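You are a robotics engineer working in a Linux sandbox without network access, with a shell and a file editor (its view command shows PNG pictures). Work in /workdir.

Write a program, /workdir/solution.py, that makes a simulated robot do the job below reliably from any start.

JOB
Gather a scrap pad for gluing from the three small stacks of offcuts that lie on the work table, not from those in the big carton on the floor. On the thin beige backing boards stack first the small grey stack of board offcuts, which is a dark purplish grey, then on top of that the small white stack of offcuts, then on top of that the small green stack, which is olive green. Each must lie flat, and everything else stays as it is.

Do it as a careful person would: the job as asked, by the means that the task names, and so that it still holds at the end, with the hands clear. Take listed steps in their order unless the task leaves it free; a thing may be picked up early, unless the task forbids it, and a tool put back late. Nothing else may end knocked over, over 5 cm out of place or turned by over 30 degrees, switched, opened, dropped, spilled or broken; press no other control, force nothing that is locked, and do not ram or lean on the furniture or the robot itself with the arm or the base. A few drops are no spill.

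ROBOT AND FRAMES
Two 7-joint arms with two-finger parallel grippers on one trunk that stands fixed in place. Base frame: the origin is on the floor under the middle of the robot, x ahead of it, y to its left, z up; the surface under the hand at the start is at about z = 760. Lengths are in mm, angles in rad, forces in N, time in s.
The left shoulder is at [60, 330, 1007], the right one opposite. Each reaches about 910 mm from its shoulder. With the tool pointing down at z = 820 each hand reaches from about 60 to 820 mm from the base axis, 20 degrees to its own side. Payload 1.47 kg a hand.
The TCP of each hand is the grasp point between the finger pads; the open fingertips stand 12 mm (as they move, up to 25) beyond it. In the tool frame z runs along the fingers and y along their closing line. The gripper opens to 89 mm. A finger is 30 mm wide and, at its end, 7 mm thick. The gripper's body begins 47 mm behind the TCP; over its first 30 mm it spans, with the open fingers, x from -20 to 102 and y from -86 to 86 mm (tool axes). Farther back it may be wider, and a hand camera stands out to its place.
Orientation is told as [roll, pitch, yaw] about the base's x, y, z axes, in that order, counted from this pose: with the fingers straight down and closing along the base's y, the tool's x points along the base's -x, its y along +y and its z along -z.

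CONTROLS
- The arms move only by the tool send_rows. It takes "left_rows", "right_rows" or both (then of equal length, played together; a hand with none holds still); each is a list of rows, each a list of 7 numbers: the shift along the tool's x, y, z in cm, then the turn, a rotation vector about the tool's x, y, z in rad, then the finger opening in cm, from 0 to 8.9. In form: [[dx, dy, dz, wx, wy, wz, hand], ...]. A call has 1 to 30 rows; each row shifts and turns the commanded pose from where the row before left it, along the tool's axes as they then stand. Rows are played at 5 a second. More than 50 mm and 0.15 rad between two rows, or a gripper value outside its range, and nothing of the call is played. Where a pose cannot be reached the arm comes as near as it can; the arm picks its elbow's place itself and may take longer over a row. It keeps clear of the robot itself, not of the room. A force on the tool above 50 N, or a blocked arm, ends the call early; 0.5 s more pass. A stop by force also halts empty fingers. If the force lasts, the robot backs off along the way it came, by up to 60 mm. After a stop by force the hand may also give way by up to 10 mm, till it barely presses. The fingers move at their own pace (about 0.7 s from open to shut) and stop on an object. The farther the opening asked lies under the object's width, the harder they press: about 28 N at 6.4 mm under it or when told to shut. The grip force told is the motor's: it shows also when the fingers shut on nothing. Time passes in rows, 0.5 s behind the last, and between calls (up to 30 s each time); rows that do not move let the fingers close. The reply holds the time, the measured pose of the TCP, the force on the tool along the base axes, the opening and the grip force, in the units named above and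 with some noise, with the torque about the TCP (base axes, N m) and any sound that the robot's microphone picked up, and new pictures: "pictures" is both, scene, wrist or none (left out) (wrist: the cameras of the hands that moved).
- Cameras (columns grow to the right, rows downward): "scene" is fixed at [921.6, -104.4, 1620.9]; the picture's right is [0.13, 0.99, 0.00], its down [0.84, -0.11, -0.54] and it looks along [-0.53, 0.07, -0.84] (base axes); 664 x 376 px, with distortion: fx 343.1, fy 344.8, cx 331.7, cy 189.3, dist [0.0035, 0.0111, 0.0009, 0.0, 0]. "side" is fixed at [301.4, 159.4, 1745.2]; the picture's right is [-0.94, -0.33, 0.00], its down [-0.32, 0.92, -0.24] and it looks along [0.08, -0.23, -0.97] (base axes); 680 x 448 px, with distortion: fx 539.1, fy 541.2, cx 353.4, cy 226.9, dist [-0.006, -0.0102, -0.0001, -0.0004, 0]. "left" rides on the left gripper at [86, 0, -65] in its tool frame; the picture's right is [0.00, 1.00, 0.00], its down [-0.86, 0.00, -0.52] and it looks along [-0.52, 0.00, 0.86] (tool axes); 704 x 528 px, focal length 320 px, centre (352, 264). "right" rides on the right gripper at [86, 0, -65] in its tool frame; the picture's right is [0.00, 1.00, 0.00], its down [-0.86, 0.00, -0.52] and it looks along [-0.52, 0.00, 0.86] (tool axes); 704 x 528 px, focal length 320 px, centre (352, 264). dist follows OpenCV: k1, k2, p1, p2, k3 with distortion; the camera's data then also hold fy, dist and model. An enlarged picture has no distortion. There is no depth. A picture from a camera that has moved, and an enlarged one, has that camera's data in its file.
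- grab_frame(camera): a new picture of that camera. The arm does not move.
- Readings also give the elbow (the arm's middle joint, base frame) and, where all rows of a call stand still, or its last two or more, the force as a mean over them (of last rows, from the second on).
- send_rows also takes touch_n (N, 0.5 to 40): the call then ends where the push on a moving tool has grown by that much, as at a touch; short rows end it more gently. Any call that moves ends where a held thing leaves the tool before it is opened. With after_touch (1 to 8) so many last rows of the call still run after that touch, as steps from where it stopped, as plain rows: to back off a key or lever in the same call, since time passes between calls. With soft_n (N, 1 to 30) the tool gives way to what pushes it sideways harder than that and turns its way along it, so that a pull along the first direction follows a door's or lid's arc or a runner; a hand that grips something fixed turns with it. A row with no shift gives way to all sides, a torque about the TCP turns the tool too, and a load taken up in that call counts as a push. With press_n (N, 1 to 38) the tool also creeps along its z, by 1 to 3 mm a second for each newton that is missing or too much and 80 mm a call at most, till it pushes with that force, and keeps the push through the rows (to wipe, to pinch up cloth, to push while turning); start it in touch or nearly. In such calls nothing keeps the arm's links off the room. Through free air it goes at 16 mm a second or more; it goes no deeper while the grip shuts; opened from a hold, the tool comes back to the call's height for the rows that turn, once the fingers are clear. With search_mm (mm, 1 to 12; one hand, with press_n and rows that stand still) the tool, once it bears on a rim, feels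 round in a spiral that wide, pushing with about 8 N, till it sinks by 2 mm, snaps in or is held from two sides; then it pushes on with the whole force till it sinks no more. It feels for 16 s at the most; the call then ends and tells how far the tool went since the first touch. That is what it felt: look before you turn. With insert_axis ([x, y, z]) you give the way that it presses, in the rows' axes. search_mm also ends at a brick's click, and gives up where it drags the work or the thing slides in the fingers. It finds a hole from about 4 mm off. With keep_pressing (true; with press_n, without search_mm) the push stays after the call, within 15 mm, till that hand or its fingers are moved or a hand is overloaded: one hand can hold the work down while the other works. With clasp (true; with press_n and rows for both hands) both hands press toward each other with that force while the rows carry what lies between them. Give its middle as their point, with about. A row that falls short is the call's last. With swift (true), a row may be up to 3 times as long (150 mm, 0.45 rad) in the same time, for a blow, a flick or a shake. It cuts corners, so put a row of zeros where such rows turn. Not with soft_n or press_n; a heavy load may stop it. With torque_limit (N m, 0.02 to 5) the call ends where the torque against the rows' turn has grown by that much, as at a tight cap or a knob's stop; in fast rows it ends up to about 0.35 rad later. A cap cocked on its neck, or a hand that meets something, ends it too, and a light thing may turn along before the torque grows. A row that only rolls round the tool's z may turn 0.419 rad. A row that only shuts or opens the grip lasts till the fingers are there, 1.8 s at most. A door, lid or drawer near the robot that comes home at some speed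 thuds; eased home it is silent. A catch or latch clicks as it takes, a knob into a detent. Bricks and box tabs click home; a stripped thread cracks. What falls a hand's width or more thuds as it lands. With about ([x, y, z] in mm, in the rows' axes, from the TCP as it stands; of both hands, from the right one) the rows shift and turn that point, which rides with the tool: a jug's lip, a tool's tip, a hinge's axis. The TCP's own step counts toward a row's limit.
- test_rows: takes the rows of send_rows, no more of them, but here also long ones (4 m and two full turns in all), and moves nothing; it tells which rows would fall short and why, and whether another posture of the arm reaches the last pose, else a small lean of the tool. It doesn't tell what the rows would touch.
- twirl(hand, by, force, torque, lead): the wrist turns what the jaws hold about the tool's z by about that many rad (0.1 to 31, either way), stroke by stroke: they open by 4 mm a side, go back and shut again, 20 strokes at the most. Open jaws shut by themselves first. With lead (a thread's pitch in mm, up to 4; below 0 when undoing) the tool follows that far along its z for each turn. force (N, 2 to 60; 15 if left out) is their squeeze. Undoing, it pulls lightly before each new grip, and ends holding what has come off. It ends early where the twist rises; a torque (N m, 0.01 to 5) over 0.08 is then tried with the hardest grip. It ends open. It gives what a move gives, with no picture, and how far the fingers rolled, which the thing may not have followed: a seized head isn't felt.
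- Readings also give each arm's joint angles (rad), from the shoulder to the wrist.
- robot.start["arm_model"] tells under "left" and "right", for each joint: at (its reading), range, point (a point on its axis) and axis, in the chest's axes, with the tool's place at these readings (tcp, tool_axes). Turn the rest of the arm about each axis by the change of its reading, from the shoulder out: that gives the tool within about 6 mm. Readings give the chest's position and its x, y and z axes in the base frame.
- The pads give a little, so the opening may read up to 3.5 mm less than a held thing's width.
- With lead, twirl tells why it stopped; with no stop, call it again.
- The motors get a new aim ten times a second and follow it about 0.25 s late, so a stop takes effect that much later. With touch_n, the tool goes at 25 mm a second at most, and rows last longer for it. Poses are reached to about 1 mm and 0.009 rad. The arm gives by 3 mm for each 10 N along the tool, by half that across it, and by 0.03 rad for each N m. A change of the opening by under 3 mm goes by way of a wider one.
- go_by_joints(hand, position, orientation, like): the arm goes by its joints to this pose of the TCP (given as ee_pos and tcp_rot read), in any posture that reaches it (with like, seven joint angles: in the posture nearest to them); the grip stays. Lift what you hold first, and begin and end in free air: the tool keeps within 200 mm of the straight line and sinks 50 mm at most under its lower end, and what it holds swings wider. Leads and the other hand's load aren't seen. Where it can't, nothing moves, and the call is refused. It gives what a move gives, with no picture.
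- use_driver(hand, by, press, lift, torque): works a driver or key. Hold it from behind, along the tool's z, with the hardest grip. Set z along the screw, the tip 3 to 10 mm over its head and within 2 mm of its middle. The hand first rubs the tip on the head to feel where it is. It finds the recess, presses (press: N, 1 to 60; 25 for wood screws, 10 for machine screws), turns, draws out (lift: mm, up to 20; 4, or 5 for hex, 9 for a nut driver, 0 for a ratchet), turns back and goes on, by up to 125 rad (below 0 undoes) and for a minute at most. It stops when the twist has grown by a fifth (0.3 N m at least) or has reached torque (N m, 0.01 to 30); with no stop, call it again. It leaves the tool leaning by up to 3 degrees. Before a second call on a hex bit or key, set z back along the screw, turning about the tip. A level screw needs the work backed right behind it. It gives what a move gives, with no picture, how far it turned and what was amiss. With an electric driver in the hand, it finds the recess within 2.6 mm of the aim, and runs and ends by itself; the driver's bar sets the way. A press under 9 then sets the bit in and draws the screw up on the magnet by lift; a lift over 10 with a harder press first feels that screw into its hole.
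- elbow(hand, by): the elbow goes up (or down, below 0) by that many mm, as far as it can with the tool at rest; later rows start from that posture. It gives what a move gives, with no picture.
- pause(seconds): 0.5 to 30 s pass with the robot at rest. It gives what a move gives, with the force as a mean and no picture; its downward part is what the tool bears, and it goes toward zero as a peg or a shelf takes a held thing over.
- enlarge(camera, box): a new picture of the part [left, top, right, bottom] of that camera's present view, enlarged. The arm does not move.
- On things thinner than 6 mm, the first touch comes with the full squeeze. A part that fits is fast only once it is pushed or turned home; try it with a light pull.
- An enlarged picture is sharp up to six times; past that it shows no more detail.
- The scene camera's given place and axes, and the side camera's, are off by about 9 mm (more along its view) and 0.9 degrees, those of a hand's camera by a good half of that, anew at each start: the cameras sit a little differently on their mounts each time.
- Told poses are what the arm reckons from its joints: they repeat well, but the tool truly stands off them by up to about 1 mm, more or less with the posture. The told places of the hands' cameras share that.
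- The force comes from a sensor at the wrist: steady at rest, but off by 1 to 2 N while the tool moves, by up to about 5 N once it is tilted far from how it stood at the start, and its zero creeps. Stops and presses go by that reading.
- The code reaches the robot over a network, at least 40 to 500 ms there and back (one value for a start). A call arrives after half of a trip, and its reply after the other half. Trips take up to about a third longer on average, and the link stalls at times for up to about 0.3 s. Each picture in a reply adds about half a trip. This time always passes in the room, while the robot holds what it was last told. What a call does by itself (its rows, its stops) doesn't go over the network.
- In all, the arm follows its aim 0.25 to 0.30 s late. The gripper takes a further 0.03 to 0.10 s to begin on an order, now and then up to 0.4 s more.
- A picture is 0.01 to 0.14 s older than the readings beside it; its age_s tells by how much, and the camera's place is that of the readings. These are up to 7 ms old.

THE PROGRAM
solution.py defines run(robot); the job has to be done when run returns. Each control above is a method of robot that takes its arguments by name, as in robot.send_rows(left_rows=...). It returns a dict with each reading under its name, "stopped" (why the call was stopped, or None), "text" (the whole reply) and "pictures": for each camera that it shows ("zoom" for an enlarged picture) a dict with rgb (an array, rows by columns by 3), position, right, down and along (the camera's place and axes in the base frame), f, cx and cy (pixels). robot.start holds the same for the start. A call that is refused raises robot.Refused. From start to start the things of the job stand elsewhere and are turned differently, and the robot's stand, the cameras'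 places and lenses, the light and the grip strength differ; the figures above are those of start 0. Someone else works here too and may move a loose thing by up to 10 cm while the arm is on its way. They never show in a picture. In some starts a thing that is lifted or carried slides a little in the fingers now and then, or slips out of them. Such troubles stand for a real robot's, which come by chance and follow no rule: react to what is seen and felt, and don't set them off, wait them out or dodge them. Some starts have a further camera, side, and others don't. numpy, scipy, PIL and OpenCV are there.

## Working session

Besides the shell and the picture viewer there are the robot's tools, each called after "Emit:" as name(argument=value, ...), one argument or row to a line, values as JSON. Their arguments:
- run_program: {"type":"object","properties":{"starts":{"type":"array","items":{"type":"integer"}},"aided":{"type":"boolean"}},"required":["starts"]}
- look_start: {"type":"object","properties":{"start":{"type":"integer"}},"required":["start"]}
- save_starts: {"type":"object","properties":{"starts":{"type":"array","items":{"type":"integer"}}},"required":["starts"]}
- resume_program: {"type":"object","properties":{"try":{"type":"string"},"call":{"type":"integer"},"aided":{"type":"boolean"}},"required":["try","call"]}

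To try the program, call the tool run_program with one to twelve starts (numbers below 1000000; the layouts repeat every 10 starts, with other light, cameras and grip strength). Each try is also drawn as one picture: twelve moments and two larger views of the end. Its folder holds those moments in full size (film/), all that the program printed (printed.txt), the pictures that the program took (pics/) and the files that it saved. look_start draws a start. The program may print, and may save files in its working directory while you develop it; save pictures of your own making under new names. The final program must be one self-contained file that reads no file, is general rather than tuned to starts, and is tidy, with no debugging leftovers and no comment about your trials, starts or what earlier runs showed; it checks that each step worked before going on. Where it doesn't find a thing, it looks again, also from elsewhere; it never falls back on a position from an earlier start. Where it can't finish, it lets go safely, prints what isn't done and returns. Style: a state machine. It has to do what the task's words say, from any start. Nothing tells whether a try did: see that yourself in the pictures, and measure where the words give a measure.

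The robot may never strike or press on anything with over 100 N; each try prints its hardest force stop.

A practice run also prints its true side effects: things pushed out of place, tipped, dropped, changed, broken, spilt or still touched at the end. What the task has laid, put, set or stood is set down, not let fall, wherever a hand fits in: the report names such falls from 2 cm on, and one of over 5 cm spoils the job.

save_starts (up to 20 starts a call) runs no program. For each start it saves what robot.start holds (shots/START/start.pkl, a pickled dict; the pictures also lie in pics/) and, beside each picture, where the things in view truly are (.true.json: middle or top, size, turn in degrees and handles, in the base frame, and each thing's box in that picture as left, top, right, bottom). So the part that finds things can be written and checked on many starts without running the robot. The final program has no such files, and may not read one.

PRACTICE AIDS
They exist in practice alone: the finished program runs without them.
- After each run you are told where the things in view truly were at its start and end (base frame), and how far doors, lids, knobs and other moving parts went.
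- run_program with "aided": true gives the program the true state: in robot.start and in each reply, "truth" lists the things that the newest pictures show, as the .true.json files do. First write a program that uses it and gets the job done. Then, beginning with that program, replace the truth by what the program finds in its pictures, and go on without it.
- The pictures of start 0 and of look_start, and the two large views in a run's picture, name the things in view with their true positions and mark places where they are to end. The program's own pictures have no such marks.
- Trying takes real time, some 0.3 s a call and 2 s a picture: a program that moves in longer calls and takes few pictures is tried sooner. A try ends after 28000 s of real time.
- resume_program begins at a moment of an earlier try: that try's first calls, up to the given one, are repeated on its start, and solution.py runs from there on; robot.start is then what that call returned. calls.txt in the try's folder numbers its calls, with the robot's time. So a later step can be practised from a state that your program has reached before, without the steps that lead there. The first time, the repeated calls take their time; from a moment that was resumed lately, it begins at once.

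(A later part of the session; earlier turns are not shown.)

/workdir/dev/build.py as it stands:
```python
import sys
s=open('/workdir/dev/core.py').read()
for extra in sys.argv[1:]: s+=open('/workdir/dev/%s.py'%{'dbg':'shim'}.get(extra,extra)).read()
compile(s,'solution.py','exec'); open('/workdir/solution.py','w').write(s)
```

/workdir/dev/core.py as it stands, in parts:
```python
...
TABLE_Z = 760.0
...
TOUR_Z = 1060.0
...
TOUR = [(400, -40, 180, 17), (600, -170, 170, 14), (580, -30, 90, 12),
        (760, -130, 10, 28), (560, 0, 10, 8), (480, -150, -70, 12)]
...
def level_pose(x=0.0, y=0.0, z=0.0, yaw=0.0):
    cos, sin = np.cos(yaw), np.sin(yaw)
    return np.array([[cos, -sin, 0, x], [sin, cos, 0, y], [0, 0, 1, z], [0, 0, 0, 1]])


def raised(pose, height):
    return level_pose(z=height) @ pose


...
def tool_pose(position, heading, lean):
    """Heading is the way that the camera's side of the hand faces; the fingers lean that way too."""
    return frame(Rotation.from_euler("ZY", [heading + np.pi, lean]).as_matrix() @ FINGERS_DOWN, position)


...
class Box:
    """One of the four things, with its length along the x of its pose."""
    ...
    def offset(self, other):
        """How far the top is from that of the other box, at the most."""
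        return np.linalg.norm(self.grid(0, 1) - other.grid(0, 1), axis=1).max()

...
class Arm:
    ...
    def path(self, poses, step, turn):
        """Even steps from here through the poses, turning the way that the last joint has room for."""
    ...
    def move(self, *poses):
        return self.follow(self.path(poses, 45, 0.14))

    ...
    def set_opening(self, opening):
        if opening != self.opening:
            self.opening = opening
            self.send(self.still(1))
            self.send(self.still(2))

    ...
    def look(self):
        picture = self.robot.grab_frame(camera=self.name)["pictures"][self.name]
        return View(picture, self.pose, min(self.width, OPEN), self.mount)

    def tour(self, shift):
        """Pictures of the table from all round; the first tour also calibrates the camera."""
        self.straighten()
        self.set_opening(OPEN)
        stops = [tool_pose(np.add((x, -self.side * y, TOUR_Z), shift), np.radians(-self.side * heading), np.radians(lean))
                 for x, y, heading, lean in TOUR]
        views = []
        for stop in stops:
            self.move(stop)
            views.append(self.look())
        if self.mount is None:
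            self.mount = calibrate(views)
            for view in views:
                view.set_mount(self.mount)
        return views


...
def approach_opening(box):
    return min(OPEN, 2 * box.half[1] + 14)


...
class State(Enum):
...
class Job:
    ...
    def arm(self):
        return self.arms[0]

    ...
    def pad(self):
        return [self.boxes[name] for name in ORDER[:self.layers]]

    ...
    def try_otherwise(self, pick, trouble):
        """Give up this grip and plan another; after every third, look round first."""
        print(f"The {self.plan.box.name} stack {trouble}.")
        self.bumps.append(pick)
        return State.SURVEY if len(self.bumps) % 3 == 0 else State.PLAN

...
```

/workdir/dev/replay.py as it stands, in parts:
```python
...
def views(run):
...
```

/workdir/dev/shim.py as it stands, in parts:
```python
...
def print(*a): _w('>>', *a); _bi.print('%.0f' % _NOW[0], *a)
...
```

View /workdir/runs/012_start62/film.png

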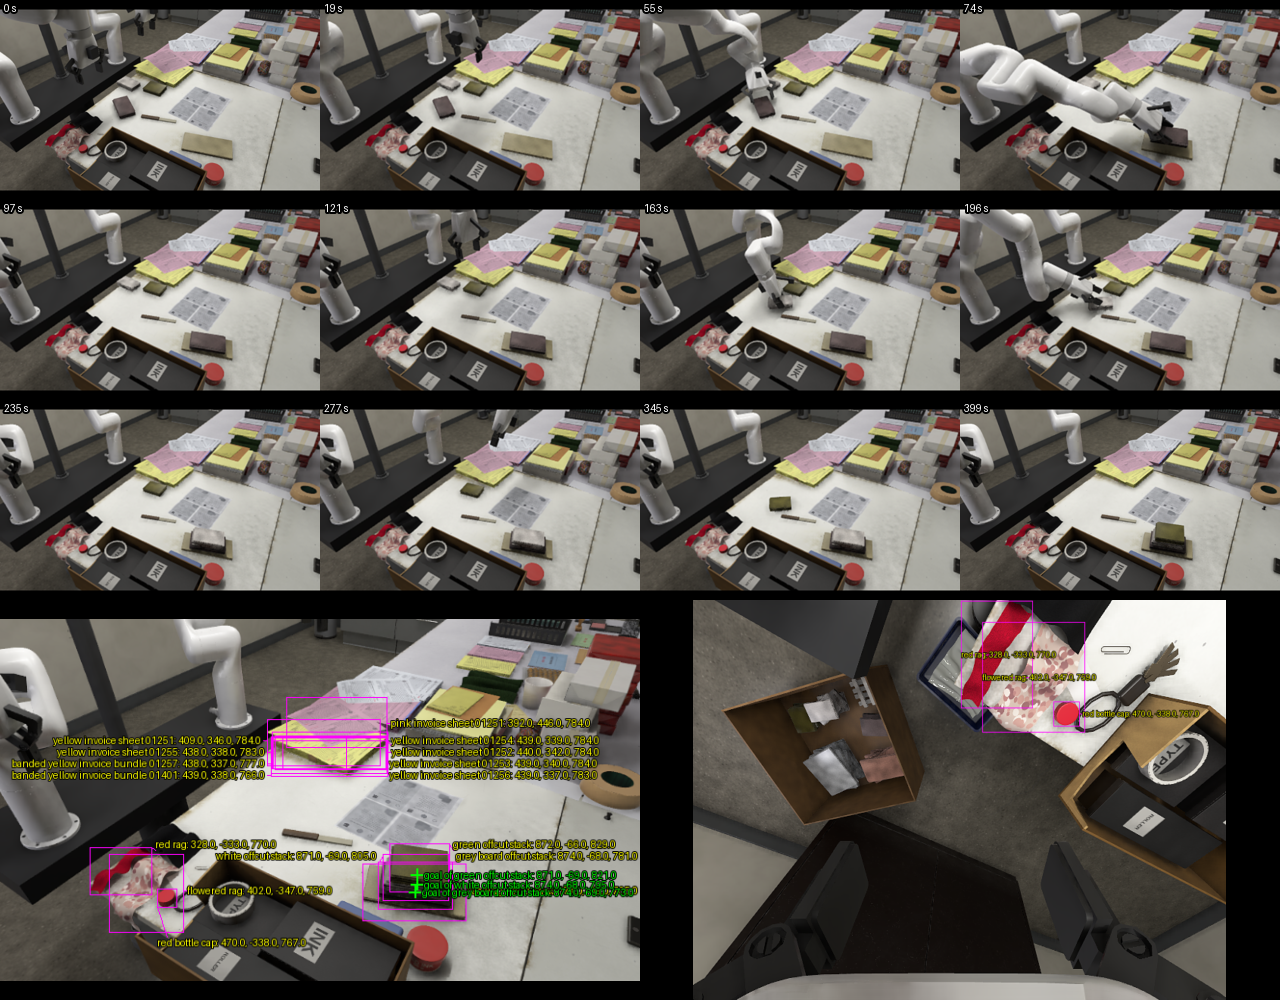

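```bash
cd /workdir; python3 -m pyflakes dev/core.py 2>&1 | head; awk 'length>120{print FILENAME":"NR": "length": "$0}' dev/core.py; python3 - <<'E'
import ast,re
s=open('/workdir/dev/core.py').read(); t=ast.parse(s)
names=set()
for n in ast.walk(t):
    if isinstance(n,(ast.FunctionDef,ast.ClassDef)): names.add(n.name)
    if isinstance(n,ast.Name) and isinstance(n.ctx,ast.Store): names.add(n.id)
    if isinstance(n,ast.Attribute) and isinstance(n.ctx,ast.Store): names.add(n.attr)
    if isinstance(n,(ast.Import,ast.ImportFrom)): names|={(a.asname or a.name) for a in n.names}
print([x for x in names if len(re.findall(r'\b'+x+r'\b',s))<2])
E
sed -n '/^class Planner/,$p' dev/core.py
```

```text
python3.13: No module named pyflakes
dev/core.py:429: 125:         yield Box(name, level_pose(area[0] + row * cell, area[1] + column * cell, level + height / 2, best_yaw[row, column]))
dev/core.py:634: 122:         stops = [tool_pose(np.add((x, -self.side * y, TOUR_Z), shift), np.radians(-self.side * heading), np.radians(lean))
dev/core.py:703: 129:         cost += sum(6 for bump in self.bumps if np.abs(bump - tool)[:3, 3].max() < 7 and np.abs(bump - tool)[:3, :3].max() < 0.3)
[]
class Planner:
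    def __init__(self, box, others, clutter, bumps):
        self.box, self.others, self.clutter, self.bumps = box, others, clutter, bumps
        self.hand = hand_points(approach_opening(box))

    def hand_cost(self, arm, tool):
        """What speaks against having the open hand at this pose; infinite if it is out of reach."""
        stretch, twist = max(arm.stretch(tool), arm.stretch(raised(tool, 50))), abs(arm.twist(tool))
        if stretch > ARM_LENGTH or twist > np.radians(135):
            return np.inf
        points = apply(tool, self.hand)
        if points[:, 2].min() < TABLE_Z - 3:
            return np.inf
        cells = ((points[:, :2] - AREA[:2]) / MAP_CELL).round().astype(int).clip(0, np.subtract(self.clutter.shape, 1))
        risk = np.interp(points[:, 2] - TABLE_Z, (10, 35, 110), (0.5, 0.03, 0))
        cost = risk @ self.clutter[cells[:, 0], cells[:, 1]]
        cost += sum(np.sum(other.covers(points, 2) & (points[:, 2] < other.top - 1)) for other in self.others)
        cost += sum(6 for bump in self.bumps if np.abs(bump - tool)[:3, 3].max() < 7 and np.abs(bump - tool)[:3, :3].max() < 0.3)
        cost += max(0, np.degrees(np.arccos(-tool[2, 2])) - 55) / 3
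        return cost + max(0, stretch - 610) / 15 + max(0, twist / np.radians(30) - 2.5) ** 2

    def plans(self, arms, places):
        """Ways to bring the box to one of the places, the best first. The first arm is preferred."""
        picks = [self.box.pose, self.box.pose @ HALF_TURN]
        places = [(cost, turned) for cost, pose in places for turned in (pose, pose @ HALF_TURN)]
        plans = []
        for (rank, arm), (grip_cost, grip) in itertools.product(enumerate(arms), grips(self.box)):
            pick_costs = [self.hand_cost(arm, pick @ grip) for pick in picks]
            if min(pick_costs) == np.inf or not places:
                continue
            place_cost, place = min(((cost + self.hand_cost(arm, pose @ grip), pose) for cost, pose in places),
                                    key=lambda option: option[0])
            for pick_cost, pick in zip(pick_costs, picks):
                plans.append(Plan(4 * rank + grip_cost + pick_cost + place_cost, arm,
                                  Box(self.box.name, pick), grip, Box(self.box.name, place)))
        return sorted((plan for plan in plans if plan.cost < np.inf), key=lambda plan: plan.cost)

    def free_places(self, arm):
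        """Poses on bare table before the robot from which that arm can take the box with any lean."""
        for x, y in itertools.product(range(380, 661, 40), range(-200, 201, 40)):
            yaw = arm.azimuth(level_pose(x, y))
            spot = Box(self.box.name, level_pose(x, y, TABLE_Z + self.box.half[2], yaw))
            points = spot.grid(-18, -1)
            cells = ((points[:, :2] - AREA[:2]) / MAP_CELL).astype(int)
            taken = self.clutter[cells[:, 0], cells[:, 1]].any() or ground_under(points, self.others).max() > TABLE_Z
            if not taken and np.linalg.norm(spot.centre - self.box.centre) > 30:
                yield np.hypot(x - 500, y) / 100, spot.pose


# ---------------------------------------------------------------- the job

class State(Enum):
    START = auto()
    SURVEY = auto()
    PLAN = auto()
    APPROACH = auto()
    GRASP = auto()
    CARRY = auto()
    SET_DOWN = auto()
    PUT_BACK = auto()
    INSPECT = auto()
    LEAVE = auto()
    END = auto()


class Job:
    def __init__(self, robot):
        self.arms = [Arm(robot, "right"), Arm(robot, "left")]  # the first is at work, the other is parked
        self.boxes = {}  # by name, as last seen
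        self.layers = 1  # how many things of ORDER make up the pad so far
        self.clutter = None
        self.bumps = []  # tool poses on the way to which the hand met something
        self.plan = None
        self.held = None  # the carried box's pose in the tool's frame
        self.pattern = None  # the grain of its top
        self.surveys = self.fruitless_surveys = self.plans_made = 0

    @property
    def arm(self):
        return self.arms[0]

    @property
    def pad(self):
        return [self.boxes[name] for name in ORDER[:self.layers]]

    def others(self, name):
        return [box for box in self.boxes.values() if box.name != name]

    def run(self):
        steps = {State.START: self.start, State.SURVEY: self.survey, State.PLAN: self.make_plan,
                 State.APPROACH: self.approach, State.GRASP: self.grasp, State.CARRY: self.carry,
                 State.SET_DOWN: self.set_down, State.PUT_BACK: self.put_back, State.INSPECT: self.inspect,
                 State.LEAVE: self.leave}
        state = State.START
        while state is not State.END:
            try:
                state = steps[state]()
            except self.arm.robot.Refused as refusal:
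                print(f"The robot refused a call: {refusal}")
                state = State.END if state is State.LEAVE else State.LEAVE
        for name in ORDER[self.layers:]:
            print(f"Not done: the {name} stack is not on the pad.")

    def start(self):
        self.arms[1].park()
        return State.SURVEY

    def change_arms(self):
        self.arm.park()
        self.arms.reverse()

    def find_loose(self, name, views):
        box = find_anywhere(name, views, self.others(name))
        if box:
            self.boxes[name] = box
        return box

    def find_pad(self, views, loose):
        """Find the pad by its top layer, which tells by its height that the others are under it."""
        while self.layers > 1:
            old = self.pad[-1]
            top = find_again(old, views, loose, sides=3)
            if top:
                turn = wrap(2 * (top.yaw - old.yaw)) / 2
                shift = level_pose(*top.centre, turn) @ level_pose(*-old.centre)
                above = [Box(box.name, shift @ box.pose) for box in self.pad[1:]]
                backing = fit(Box(ORDER[0], shift @ self.pad[0].pose), views, above + loose)
                if convincing(backing, sides=3) and above[0].lies_on(backing.box):
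                    self.boxes.update({box.name: box for box in [backing.box] + above})
                    return True
            print(f"The {old.name} stack is no longer on the pad.")
            self.layers -= 1
            loose += filter(None, [self.find_loose(old.name, views)])
        if ORDER[0] in self.boxes:
            backing = find_again(self.pad[0], views, loose, sides=3)
        else:
            backing = find_anywhere(ORDER[0], views, [])
        if backing:
            self.boxes[ORDER[0]] = backing
        return backing is not None

    def survey(self):
        """Tour the table and find the pad and the loose stacks; after a miss, from elsewhere."""
        if self.surveys == MAX_SURVEYS or self.fruitless_surveys == 4:
            return State.LEAVE
        self.surveys += 1
        if self.fruitless_surveys >= 2:
            self.change_arms()
        views = self.arm.tour((-40, 70 * self.arm.side, -60) if self.fruitless_surveys % 2 else (0, 0, 0))
        self.fruitless_surveys += 1
        if self.arm.mount is None:
            print("The hand camera could not be calibrated.")
            return State.SURVEY
        loose = list(filter(None, (self.find_loose(name, views) for name in reversed(ORDER[self.layers:]))))
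        if not self.find_pad(views, loose):
            print("The backing boards were not found.")
            return State.SURVEY
        if self.layers < len(ORDER) and ORDER[self.layers] not in (box.name for box in loose):
            print(f"The {ORDER[self.layers]} stack was not found.")
            return State.SURVEY
        self.clutter = clutter_map(views, self.boxes.values())
        self.fruitless_surveys = 0
        return State.PLAN

    def make_plan(self):
        """Choose arm, grip and place for the next stack: on the pad, or first on a handier spot."""
        if self.layers == len(ORDER) or self.plans_made == MAX_PLANS:
            return State.LEAVE
        name = ORDER[self.layers]
        if name not in self.boxes:
            return State.SURVEY
        box, base = self.boxes[name], self.pad[-1]
        if box.lies_on(base):
            print(f"The {name} stack lies on the pad.")
            self.layers += 1
            return State.PLAN
        self.plans_made += 1
        planner = Planner(box, self.others(name), self.clutter, self.bumps)
        self.plan = self.first_feasible(planner.plans(self.arms, places_on(base, box)))
        if self.plan is None:
            placer = min(self.arms, key=lambda arm: np.linalg.norm(arm.shoulder - base.centre))
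            self.plan = self.first_feasible(planner.plans(self.arms, planner.free_places(placer)))
        if self.plan is None:
            print(f"There is no way to move the {name} stack.")
            return State.LEAVE
        return State.SURVEY if self.arm.mount is None else State.APPROACH

    def first_feasible(self, plans):
        """The best plan that the robot can follow, or None. Its arm is then the one at work."""
        for arm in dict.fromkeys(plan.arm for plan in plans):
            if arm is not self.arm:
                self.change_arms()
            arm.straighten()
            for plan in itertools.islice((plan for plan in plans if plan.arm is arm), 25):
                pick, place = plan.box.pose @ plan.grip, plan.goal.pose @ plan.grip
                if arm.can_follow([arm.above(pick, TRAVEL_Z), pick, raised(pick, 50), raised(place, 50), place]):
                    return plan
        return None

    def sight_stack(self):
        """Look at the planned stack and update the plan. Gives how far it is off, or None if it isn't seen."""
        planned = self.plan.box
        box = find_again(planned, [self.arm.look()], self.others(planned.name), sides=3)
        if box is None or box.offset(planned) > 12 and planned.bottom > TABLE_Z + 1:
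            return None
        if abs(wrap(box.yaw - planned.yaw)) > np.pi / 2:
            box = Box(box.name, box.pose @ HALF_TURN)
        self.boxes[box.name] = box
        self.plan = self.plan._replace(box=box)
        return box.offset(planned)

    def try_otherwise(self, pick, trouble):
        """Give up this grip and plan another; after every third, look round first."""
        print(f"The {self.plan.box.name} stack {trouble}.")
        self.bumps.append(pick)
        return State.SURVEY if len(self.bumps) % 3 == 0 else State.PLAN

    def approach(self):
        """Come down over the stack in stages, looking at it from each."""
        arm = self.arm
        arm.set_opening(approach_opening(self.plan.box))
        pick = self.plan.box.pose @ self.plan.grip
        if not arm.move(arm.above(pick, TRAVEL_Z), arm.above(pick, pick[2, 3] + 90)):
            return self.try_otherwise(pick, "was not reached")
        for height in (None, 30):
            if height and not arm.feel_to(raised(self.plan.box.pose @ self.plan.grip, height)):
                return self.try_otherwise(pick, "was not reached")
            off = self.sight_stack()
            if off is None or off > 12:
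                state = self.try_otherwise(pick, "is not where it was")
                return State.SURVEY if off is None and not height else state
        return State.GRASP

    def grasp(self):
        """Lower the fingers beside the stack, see that it is between them, and shut them."""
        arm, box = self.arm, self.plan.box
        pick = box.pose @ self.plan.grip
        arm.move(raised(pick, 26))
        if not arm.feel_to(pick, step=3.0) and arm.pose[2, 3] > pick[2, 3] + 4:
            return self.try_otherwise(pick, "was not reached, as the fingers met something")
        if not convincing(as_seen(box, [arm.look()], [], slack=5), sides=1):
            return self.try_otherwise(pick, "is not between the fingers")
        arm.set_opening(0.0)
        if not self.grips_stack():
            print(f"The fingers did not shut on the {box.name} stack.")
            arm.set_opening(approach_opening(box))
            return State.SURVEY
        x, _, z = (np.linalg.inv(arm.pose) @ box.pose)[:3, 3]
        self.held = frame(self.plan.grip[:3, :3].T, (x, 0, z))
        view = arm.look()
        self.pattern = top_face(self.carried, view, grain(view))
        return State.CARRY

    @property
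    def carried(self):
        return Box(self.plan.box.name, self.arm.pose @ self.held)

    def grips_stack(self):
        return -7 < self.arm.width - 2 * self.plan.box.half[1] < 9

    def lost_stack(self):
        print(f"The {self.plan.box.name} stack slipped out of the fingers.")
        self.held = None
        del self.boxes[self.plan.box.name]
        return State.SURVEY

    def check_slide(self, view):
        """Update where the carried stack sits in the fingers."""
        slide = slide_of(self.carried, view, self.pattern)
        if np.linalg.norm(slide[:3, 3]) > 2.5 or abs(slide[0, 2]) > 0.05:
            print(f"The {self.plan.box.name} stack slid in the fingers.")
        self.held = self.held @ slide

    def convey(self, *poses):
        """Carry the stack low through the places over these poses, higher only over other stacks."""
        arm, name = self.arm, self.plan.box.name
        path = [arm.pose] + arm.path([pose @ np.linalg.inv(self.held) for pose in poses], 22, 0.09)
        boxes = [Box(name, tool @ self.held) for tool in path]
        floors = [max([TABLE_Z + CARRY_HEIGHT] + [other.top + PASSING_GAP for other in self.others(name)
                                                  if other.covers(box.grid(0, -1), 30).any()]) for box in boxes]
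        floors = ndimage.maximum_filter1d(floors, 3)
        path = [raised(tool, floor - box.grid(0, -1)[:, 2].min()) for tool, box, floor in zip(path, boxes, floors)]
        return arm.follow(arm.path(path, 30, 0.12))

    def pad_support(self, view):
        """The support of those sides of the pad that should show past the carried stack."""
        pile = self.pad + [self.carried]
        support = np.concatenate([as_seen(layer, [view], pile[level + 1:], slack=5).support
                                  for level, layer in enumerate(self.pad)])
        return support[~np.isnan(support)]

    def way_in(self):
        """Poses that lead in over the nearer end of a high pad: a stack leaning on its side can't be gripped."""
        base, box, goal = self.pad[-1], self.carried, self.plan.goal
        x, y, _ = base.local(box.centre)
        if goal.bottom < TABLE_Z + 20 or abs(y) < 25:
            return []
        clear = np.copysign(base.half[0] + box.half[0] + 15, x)
        way = [frame(goal.pose[:3, :3], apply(base.pose, (clear, 0, 40)))]
        if abs(x) < abs(clear):
            way.insert(0, frame(box.pose[:3, :3], apply(base.pose, (clear, y, 40))))
        return way if self.arm.can_follow([pose @ np.linalg.inv(self.held) for pose in way]) else []

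    def carry(self):
        """Bring the stack to just short of its place, or else beside it, so that the camera sees the pad."""
        goal = self.plan.goal
        aside = np.copysign(45, goal.local(self.carried.centre)[1])
        for way in (self.way_in() + [goal.pose @ level_pose(-35)], [goal.pose @ level_pose(-35, aside)]):
            arrived = self.convey(*way)
            if not self.grips_stack():
                return self.lost_stack()
            view = self.arm.look()
            self.check_slide(view)
            support = self.pad_support(view)
            if not arrived or np.any(support < 0.3):
                print("The pad is not where it was." if arrived else "The hand did not get to the pad.")
                return State.PUT_BACK
            if len(support) > 1 or not goal.lies_on(self.pad[-1]):
                break
        return State.SET_DOWN

    def lower_onto(self, goal):
        """Lower the stack onto the goal until it bears; gives how far over the goal it then is."""
        if self.convey(goal.pose) and self.grips_stack():
            self.check_slide(self.arm.look())
            tool = goal.pose @ np.linalg.inv(self.held)
            if self.arm.feel_to(raised(tool, 8)):
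                self.arm.feel_to(raised(tool, -9), step=1.5)
        return self.carried.bottom - goal.bottom

    def let_go(self):
        self.boxes[self.plan.box.name] = self.carried.settled(self.others(self.plan.box.name))
        self.arm.set_opening(approach_opening(self.plan.box))
        self.held = None

    def set_down(self):
        """Let go only where the stack bears at the right height and the pad is under it."""
        height = self.lower_onto(self.plan.goal)
        if not self.grips_stack():
            return self.lost_stack()
        if not -7 < height < 16 or np.any(self.pad_support(self.arm.look()) < 0.3):
            print(f"The {self.plan.box.name} stack did not come to bear on the pad.")
            self.bumps.append(self.plan.goal.pose @ self.plan.grip)
            return State.PUT_BACK
        self.let_go()
        return State.INSPECT

    def put_back(self):
        """Set the stack down where it came from, or else where it is, to look round with an empty hand."""
        if self.lower_onto(self.plan.box) > 10 and self.grips_stack():
            self.arm.feel_to(raised(self.arm.pose, TABLE_Z - 5 - self.carried.bottom), step=3.0)
        if not self.grips_stack():
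            return self.lost_stack()
        self.let_go()
        return State.SURVEY

    def inspect(self):
        """See from two sides how the stack has come to lie."""
        arm, name = self.arm, self.plan.box.name
        placed = self.boxes[name]
        arm.rise_to(arm.pose[2, 3] + 80)
        views = []
        for swing in (-0.6, 0.6):
            pose = level_pose(*placed.centre, arm.azimuth(placed.pose) + swing) @ tool_pose((-60, 0, 0), 0, 0.55)
            arm.move(arm.above(pose, TRAVEL_Z))
            views.append(arm.look())
        box = find_again(placed, views, [])
        if box is None:
            return State.SURVEY
        backing = fit(self.pad[0], views, self.pad[1:] + [box])
        if not convincing(backing, sides=3) or np.linalg.norm(backing.box.centre - self.pad[0].centre) > 7:
            return State.SURVEY
        if box.offset(placed) > 6:
            self.boxes[name] = box.settled(self.others(name))
        return State.PLAN

    def leave(self):
        """Take the hand away, empty."""
        if self.held is not None:
            self.put_back()
        self.arm.park()
        return State.END


def run(robot):
    Job(robot).run()
```

```bash
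cd /workdir; python3 - <<'E'
s=open('dev/core.py').read()
def rep(a,b):
    global s
    assert s.count(a)==1,(s.count(a),a)
    s=s.replace(a,b)
rep('''        yield Box(name, level_pose(area[0] + row * cell, area[1] + column * cell, level + height / 2, best_yaw[row, column]))
''','''        x, y = area[0] + row * cell, area[1] + column * cell
        yield Box(name, level_pose(x, y, level + height / 2, best_yaw[row, column]))
''')
old=s[s.index('        stops = [tool_pose('):s.index('            views.append(self.look())\n        if self.mount is None')]
rep(old,'''        views = []
        for x, y, heading, lean in TOUR:
            position = np.add((x, -self.side * y, TOUR_Z), shift)
            self.move(tool_pose(position, np.radians(-self.side * heading), np.radians(lean)))
''')
rep('''        cost += sum(6 for bump in self.bumps if np.abs(bump - tool)[:3, 3].max() < 7 and np.abs(bump - tool)[:3, :3].max() < 0.3)
''','''        cost += 6 * sum(np.all(np.abs(pose - tool) < (0.3, 0.3, 0.3, 7)) for pose in self.bumps)
''')
rep('''    def try_otherwise(self, pick, trouble):
        """Give up this grip and plan another; after every third, look round first."""
''','''    def try_otherwise(self, pick, trouble, look_round=False):
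        """Give up this grip and plan another; after every third failure, look round first anyway."""
''')
rep('''        return State.SURVEY if len(self.bumps) % 3 == 0 else State.PLAN
''','''        return State.SURVEY if look_round or len(self.bumps) % 3 == 0 else State.PLAN
''')
rep('''                state = self.try_otherwise(pick, "is not where it was")
                return State.SURVEY if off is None and not height else state
''','''                return self.try_otherwise(pick, "is not where it was", look_round=off is None and not height)
''')
rep('''            print(f"The fingers did not shut on the {box.name} stack.")
            arm.set_opening(approach_opening(box))
            return State.SURVEY
''','''            arm.set_opening(approach_opening(box))
            return self.try_otherwise(pick, "was not gripped", look_round=True)
''')
rep('''                print("The pad is not where it was." if arrived else "The hand did not get to the pad.")
''','''                print("The pad is not where it was." if arrived else "The hand did not get to the pad.")
                self.bumps.append(goal.pose @ self.plan.grip)
''')
rep('''self.bumps = []  # tool poses on the way to which the hand met something''','''self.bumps = []  # tool poses at which gripping or setting down did not work''')
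rep('''        """Poses that lead in over the nearer end of a high pad: a stack leaning on its side can't be gripped."""
''','''        """Poses that lead in over the nearer end of a high pad, where a fallen stack can still be gripped."""
''')
rep('''        if box is None or box.offset(planned) > 12 and planned.bottom > TABLE_Z + 1:
            return None
''','''        if box is None:
            return None
        if box.offset(planned) > 12 and planned.bottom > TABLE_Z + 1:
            return None  # it lay on something, and one view doesn't tell how high it lies now
''')
s=s.replace('bumps','failed_poses')
open('dev/core.py','w').write(s)
E
awk 'length>120{print NR": "length": "$0}' dev/core.py; grep -n "#" dev/core.py | grep -v "# ----" ; python3 - <<'E'
import sys; sys.path.insert(0,'/workdir/dev')
from replay import *
t=C.tool_pose((500,0,790),0,0.3)
print(np.all(np.abs(t-t)<(0.3,0.3,0.3,7)), np.all(np.abs(C.raised(t,8)-t)<(0.3,0.3,0.3,7)))
E
python3 dev/build.py; cp dev/core.py dev/core_v5.py
```

```text
17:# size: length, width, height. tone: brightness, red - green and green - blue, with the table as 1.
18:# fringe: how far the ragged sheets stand out of the size.
29:AREA = (160.0, -520.0, 1080.0, 400.0)  # the part of the table that is searched: x0, y0, x1, y1
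35:ELBOW_UP = [0.5, 0.2, 0.0, 1.7, 0.0, 1.2, 0.0]  # joint angles of either arm
37:TRAVEL_Z = 970.0  # an empty hand passes well over everything on the table at this height
39:# The right hand's tour (x, y, heading, lean; angles in degrees). The left hand's is its mirror image.
42:TIP_CLEARANCE = 3.0  # of the shut fingertips over the underside of a stack
43:CARRY_HEIGHT = 46.0  # of a carried stack's underside over the table
44:PASSING_GAP = 14.0  # between a carried stack and the stacks it passes over
281:# How far a fit may move a box along and about its own axes.
284:ACROSS = np.arange(-14, 14.01, 0.4)  # offsets at which an edge is looked for
286:# support: for each side (-x, +x, -y, +y) the part of it that shows as an edge; nan where out of sight.
649:# grip: the tool's pose in the box's frame. box and goal are turned so that their x is the hand's heading.
663:        z += 16 * abs(box.pose[2, 1])  # on a stack that leans sideways, one finger is the lower
753:        self.arms = [Arm(robot, "right"), Arm(robot, "left")]  # the first is at work, the other is parked
754:        self.boxes = {}  # by name, as last seen
755:        self.layers = 1  # how many things of ORDER make up the pad so far
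757:        self.failed_poses = []  # tool poses at which gripping or setting down did not work
759:        self.held = None  # the carried box's pose in the tool's frame
760:        self.pattern = None  # the grain of its top
892:            return None  # it lay on something, and one view doesn't tell how high it lies now
True False
```

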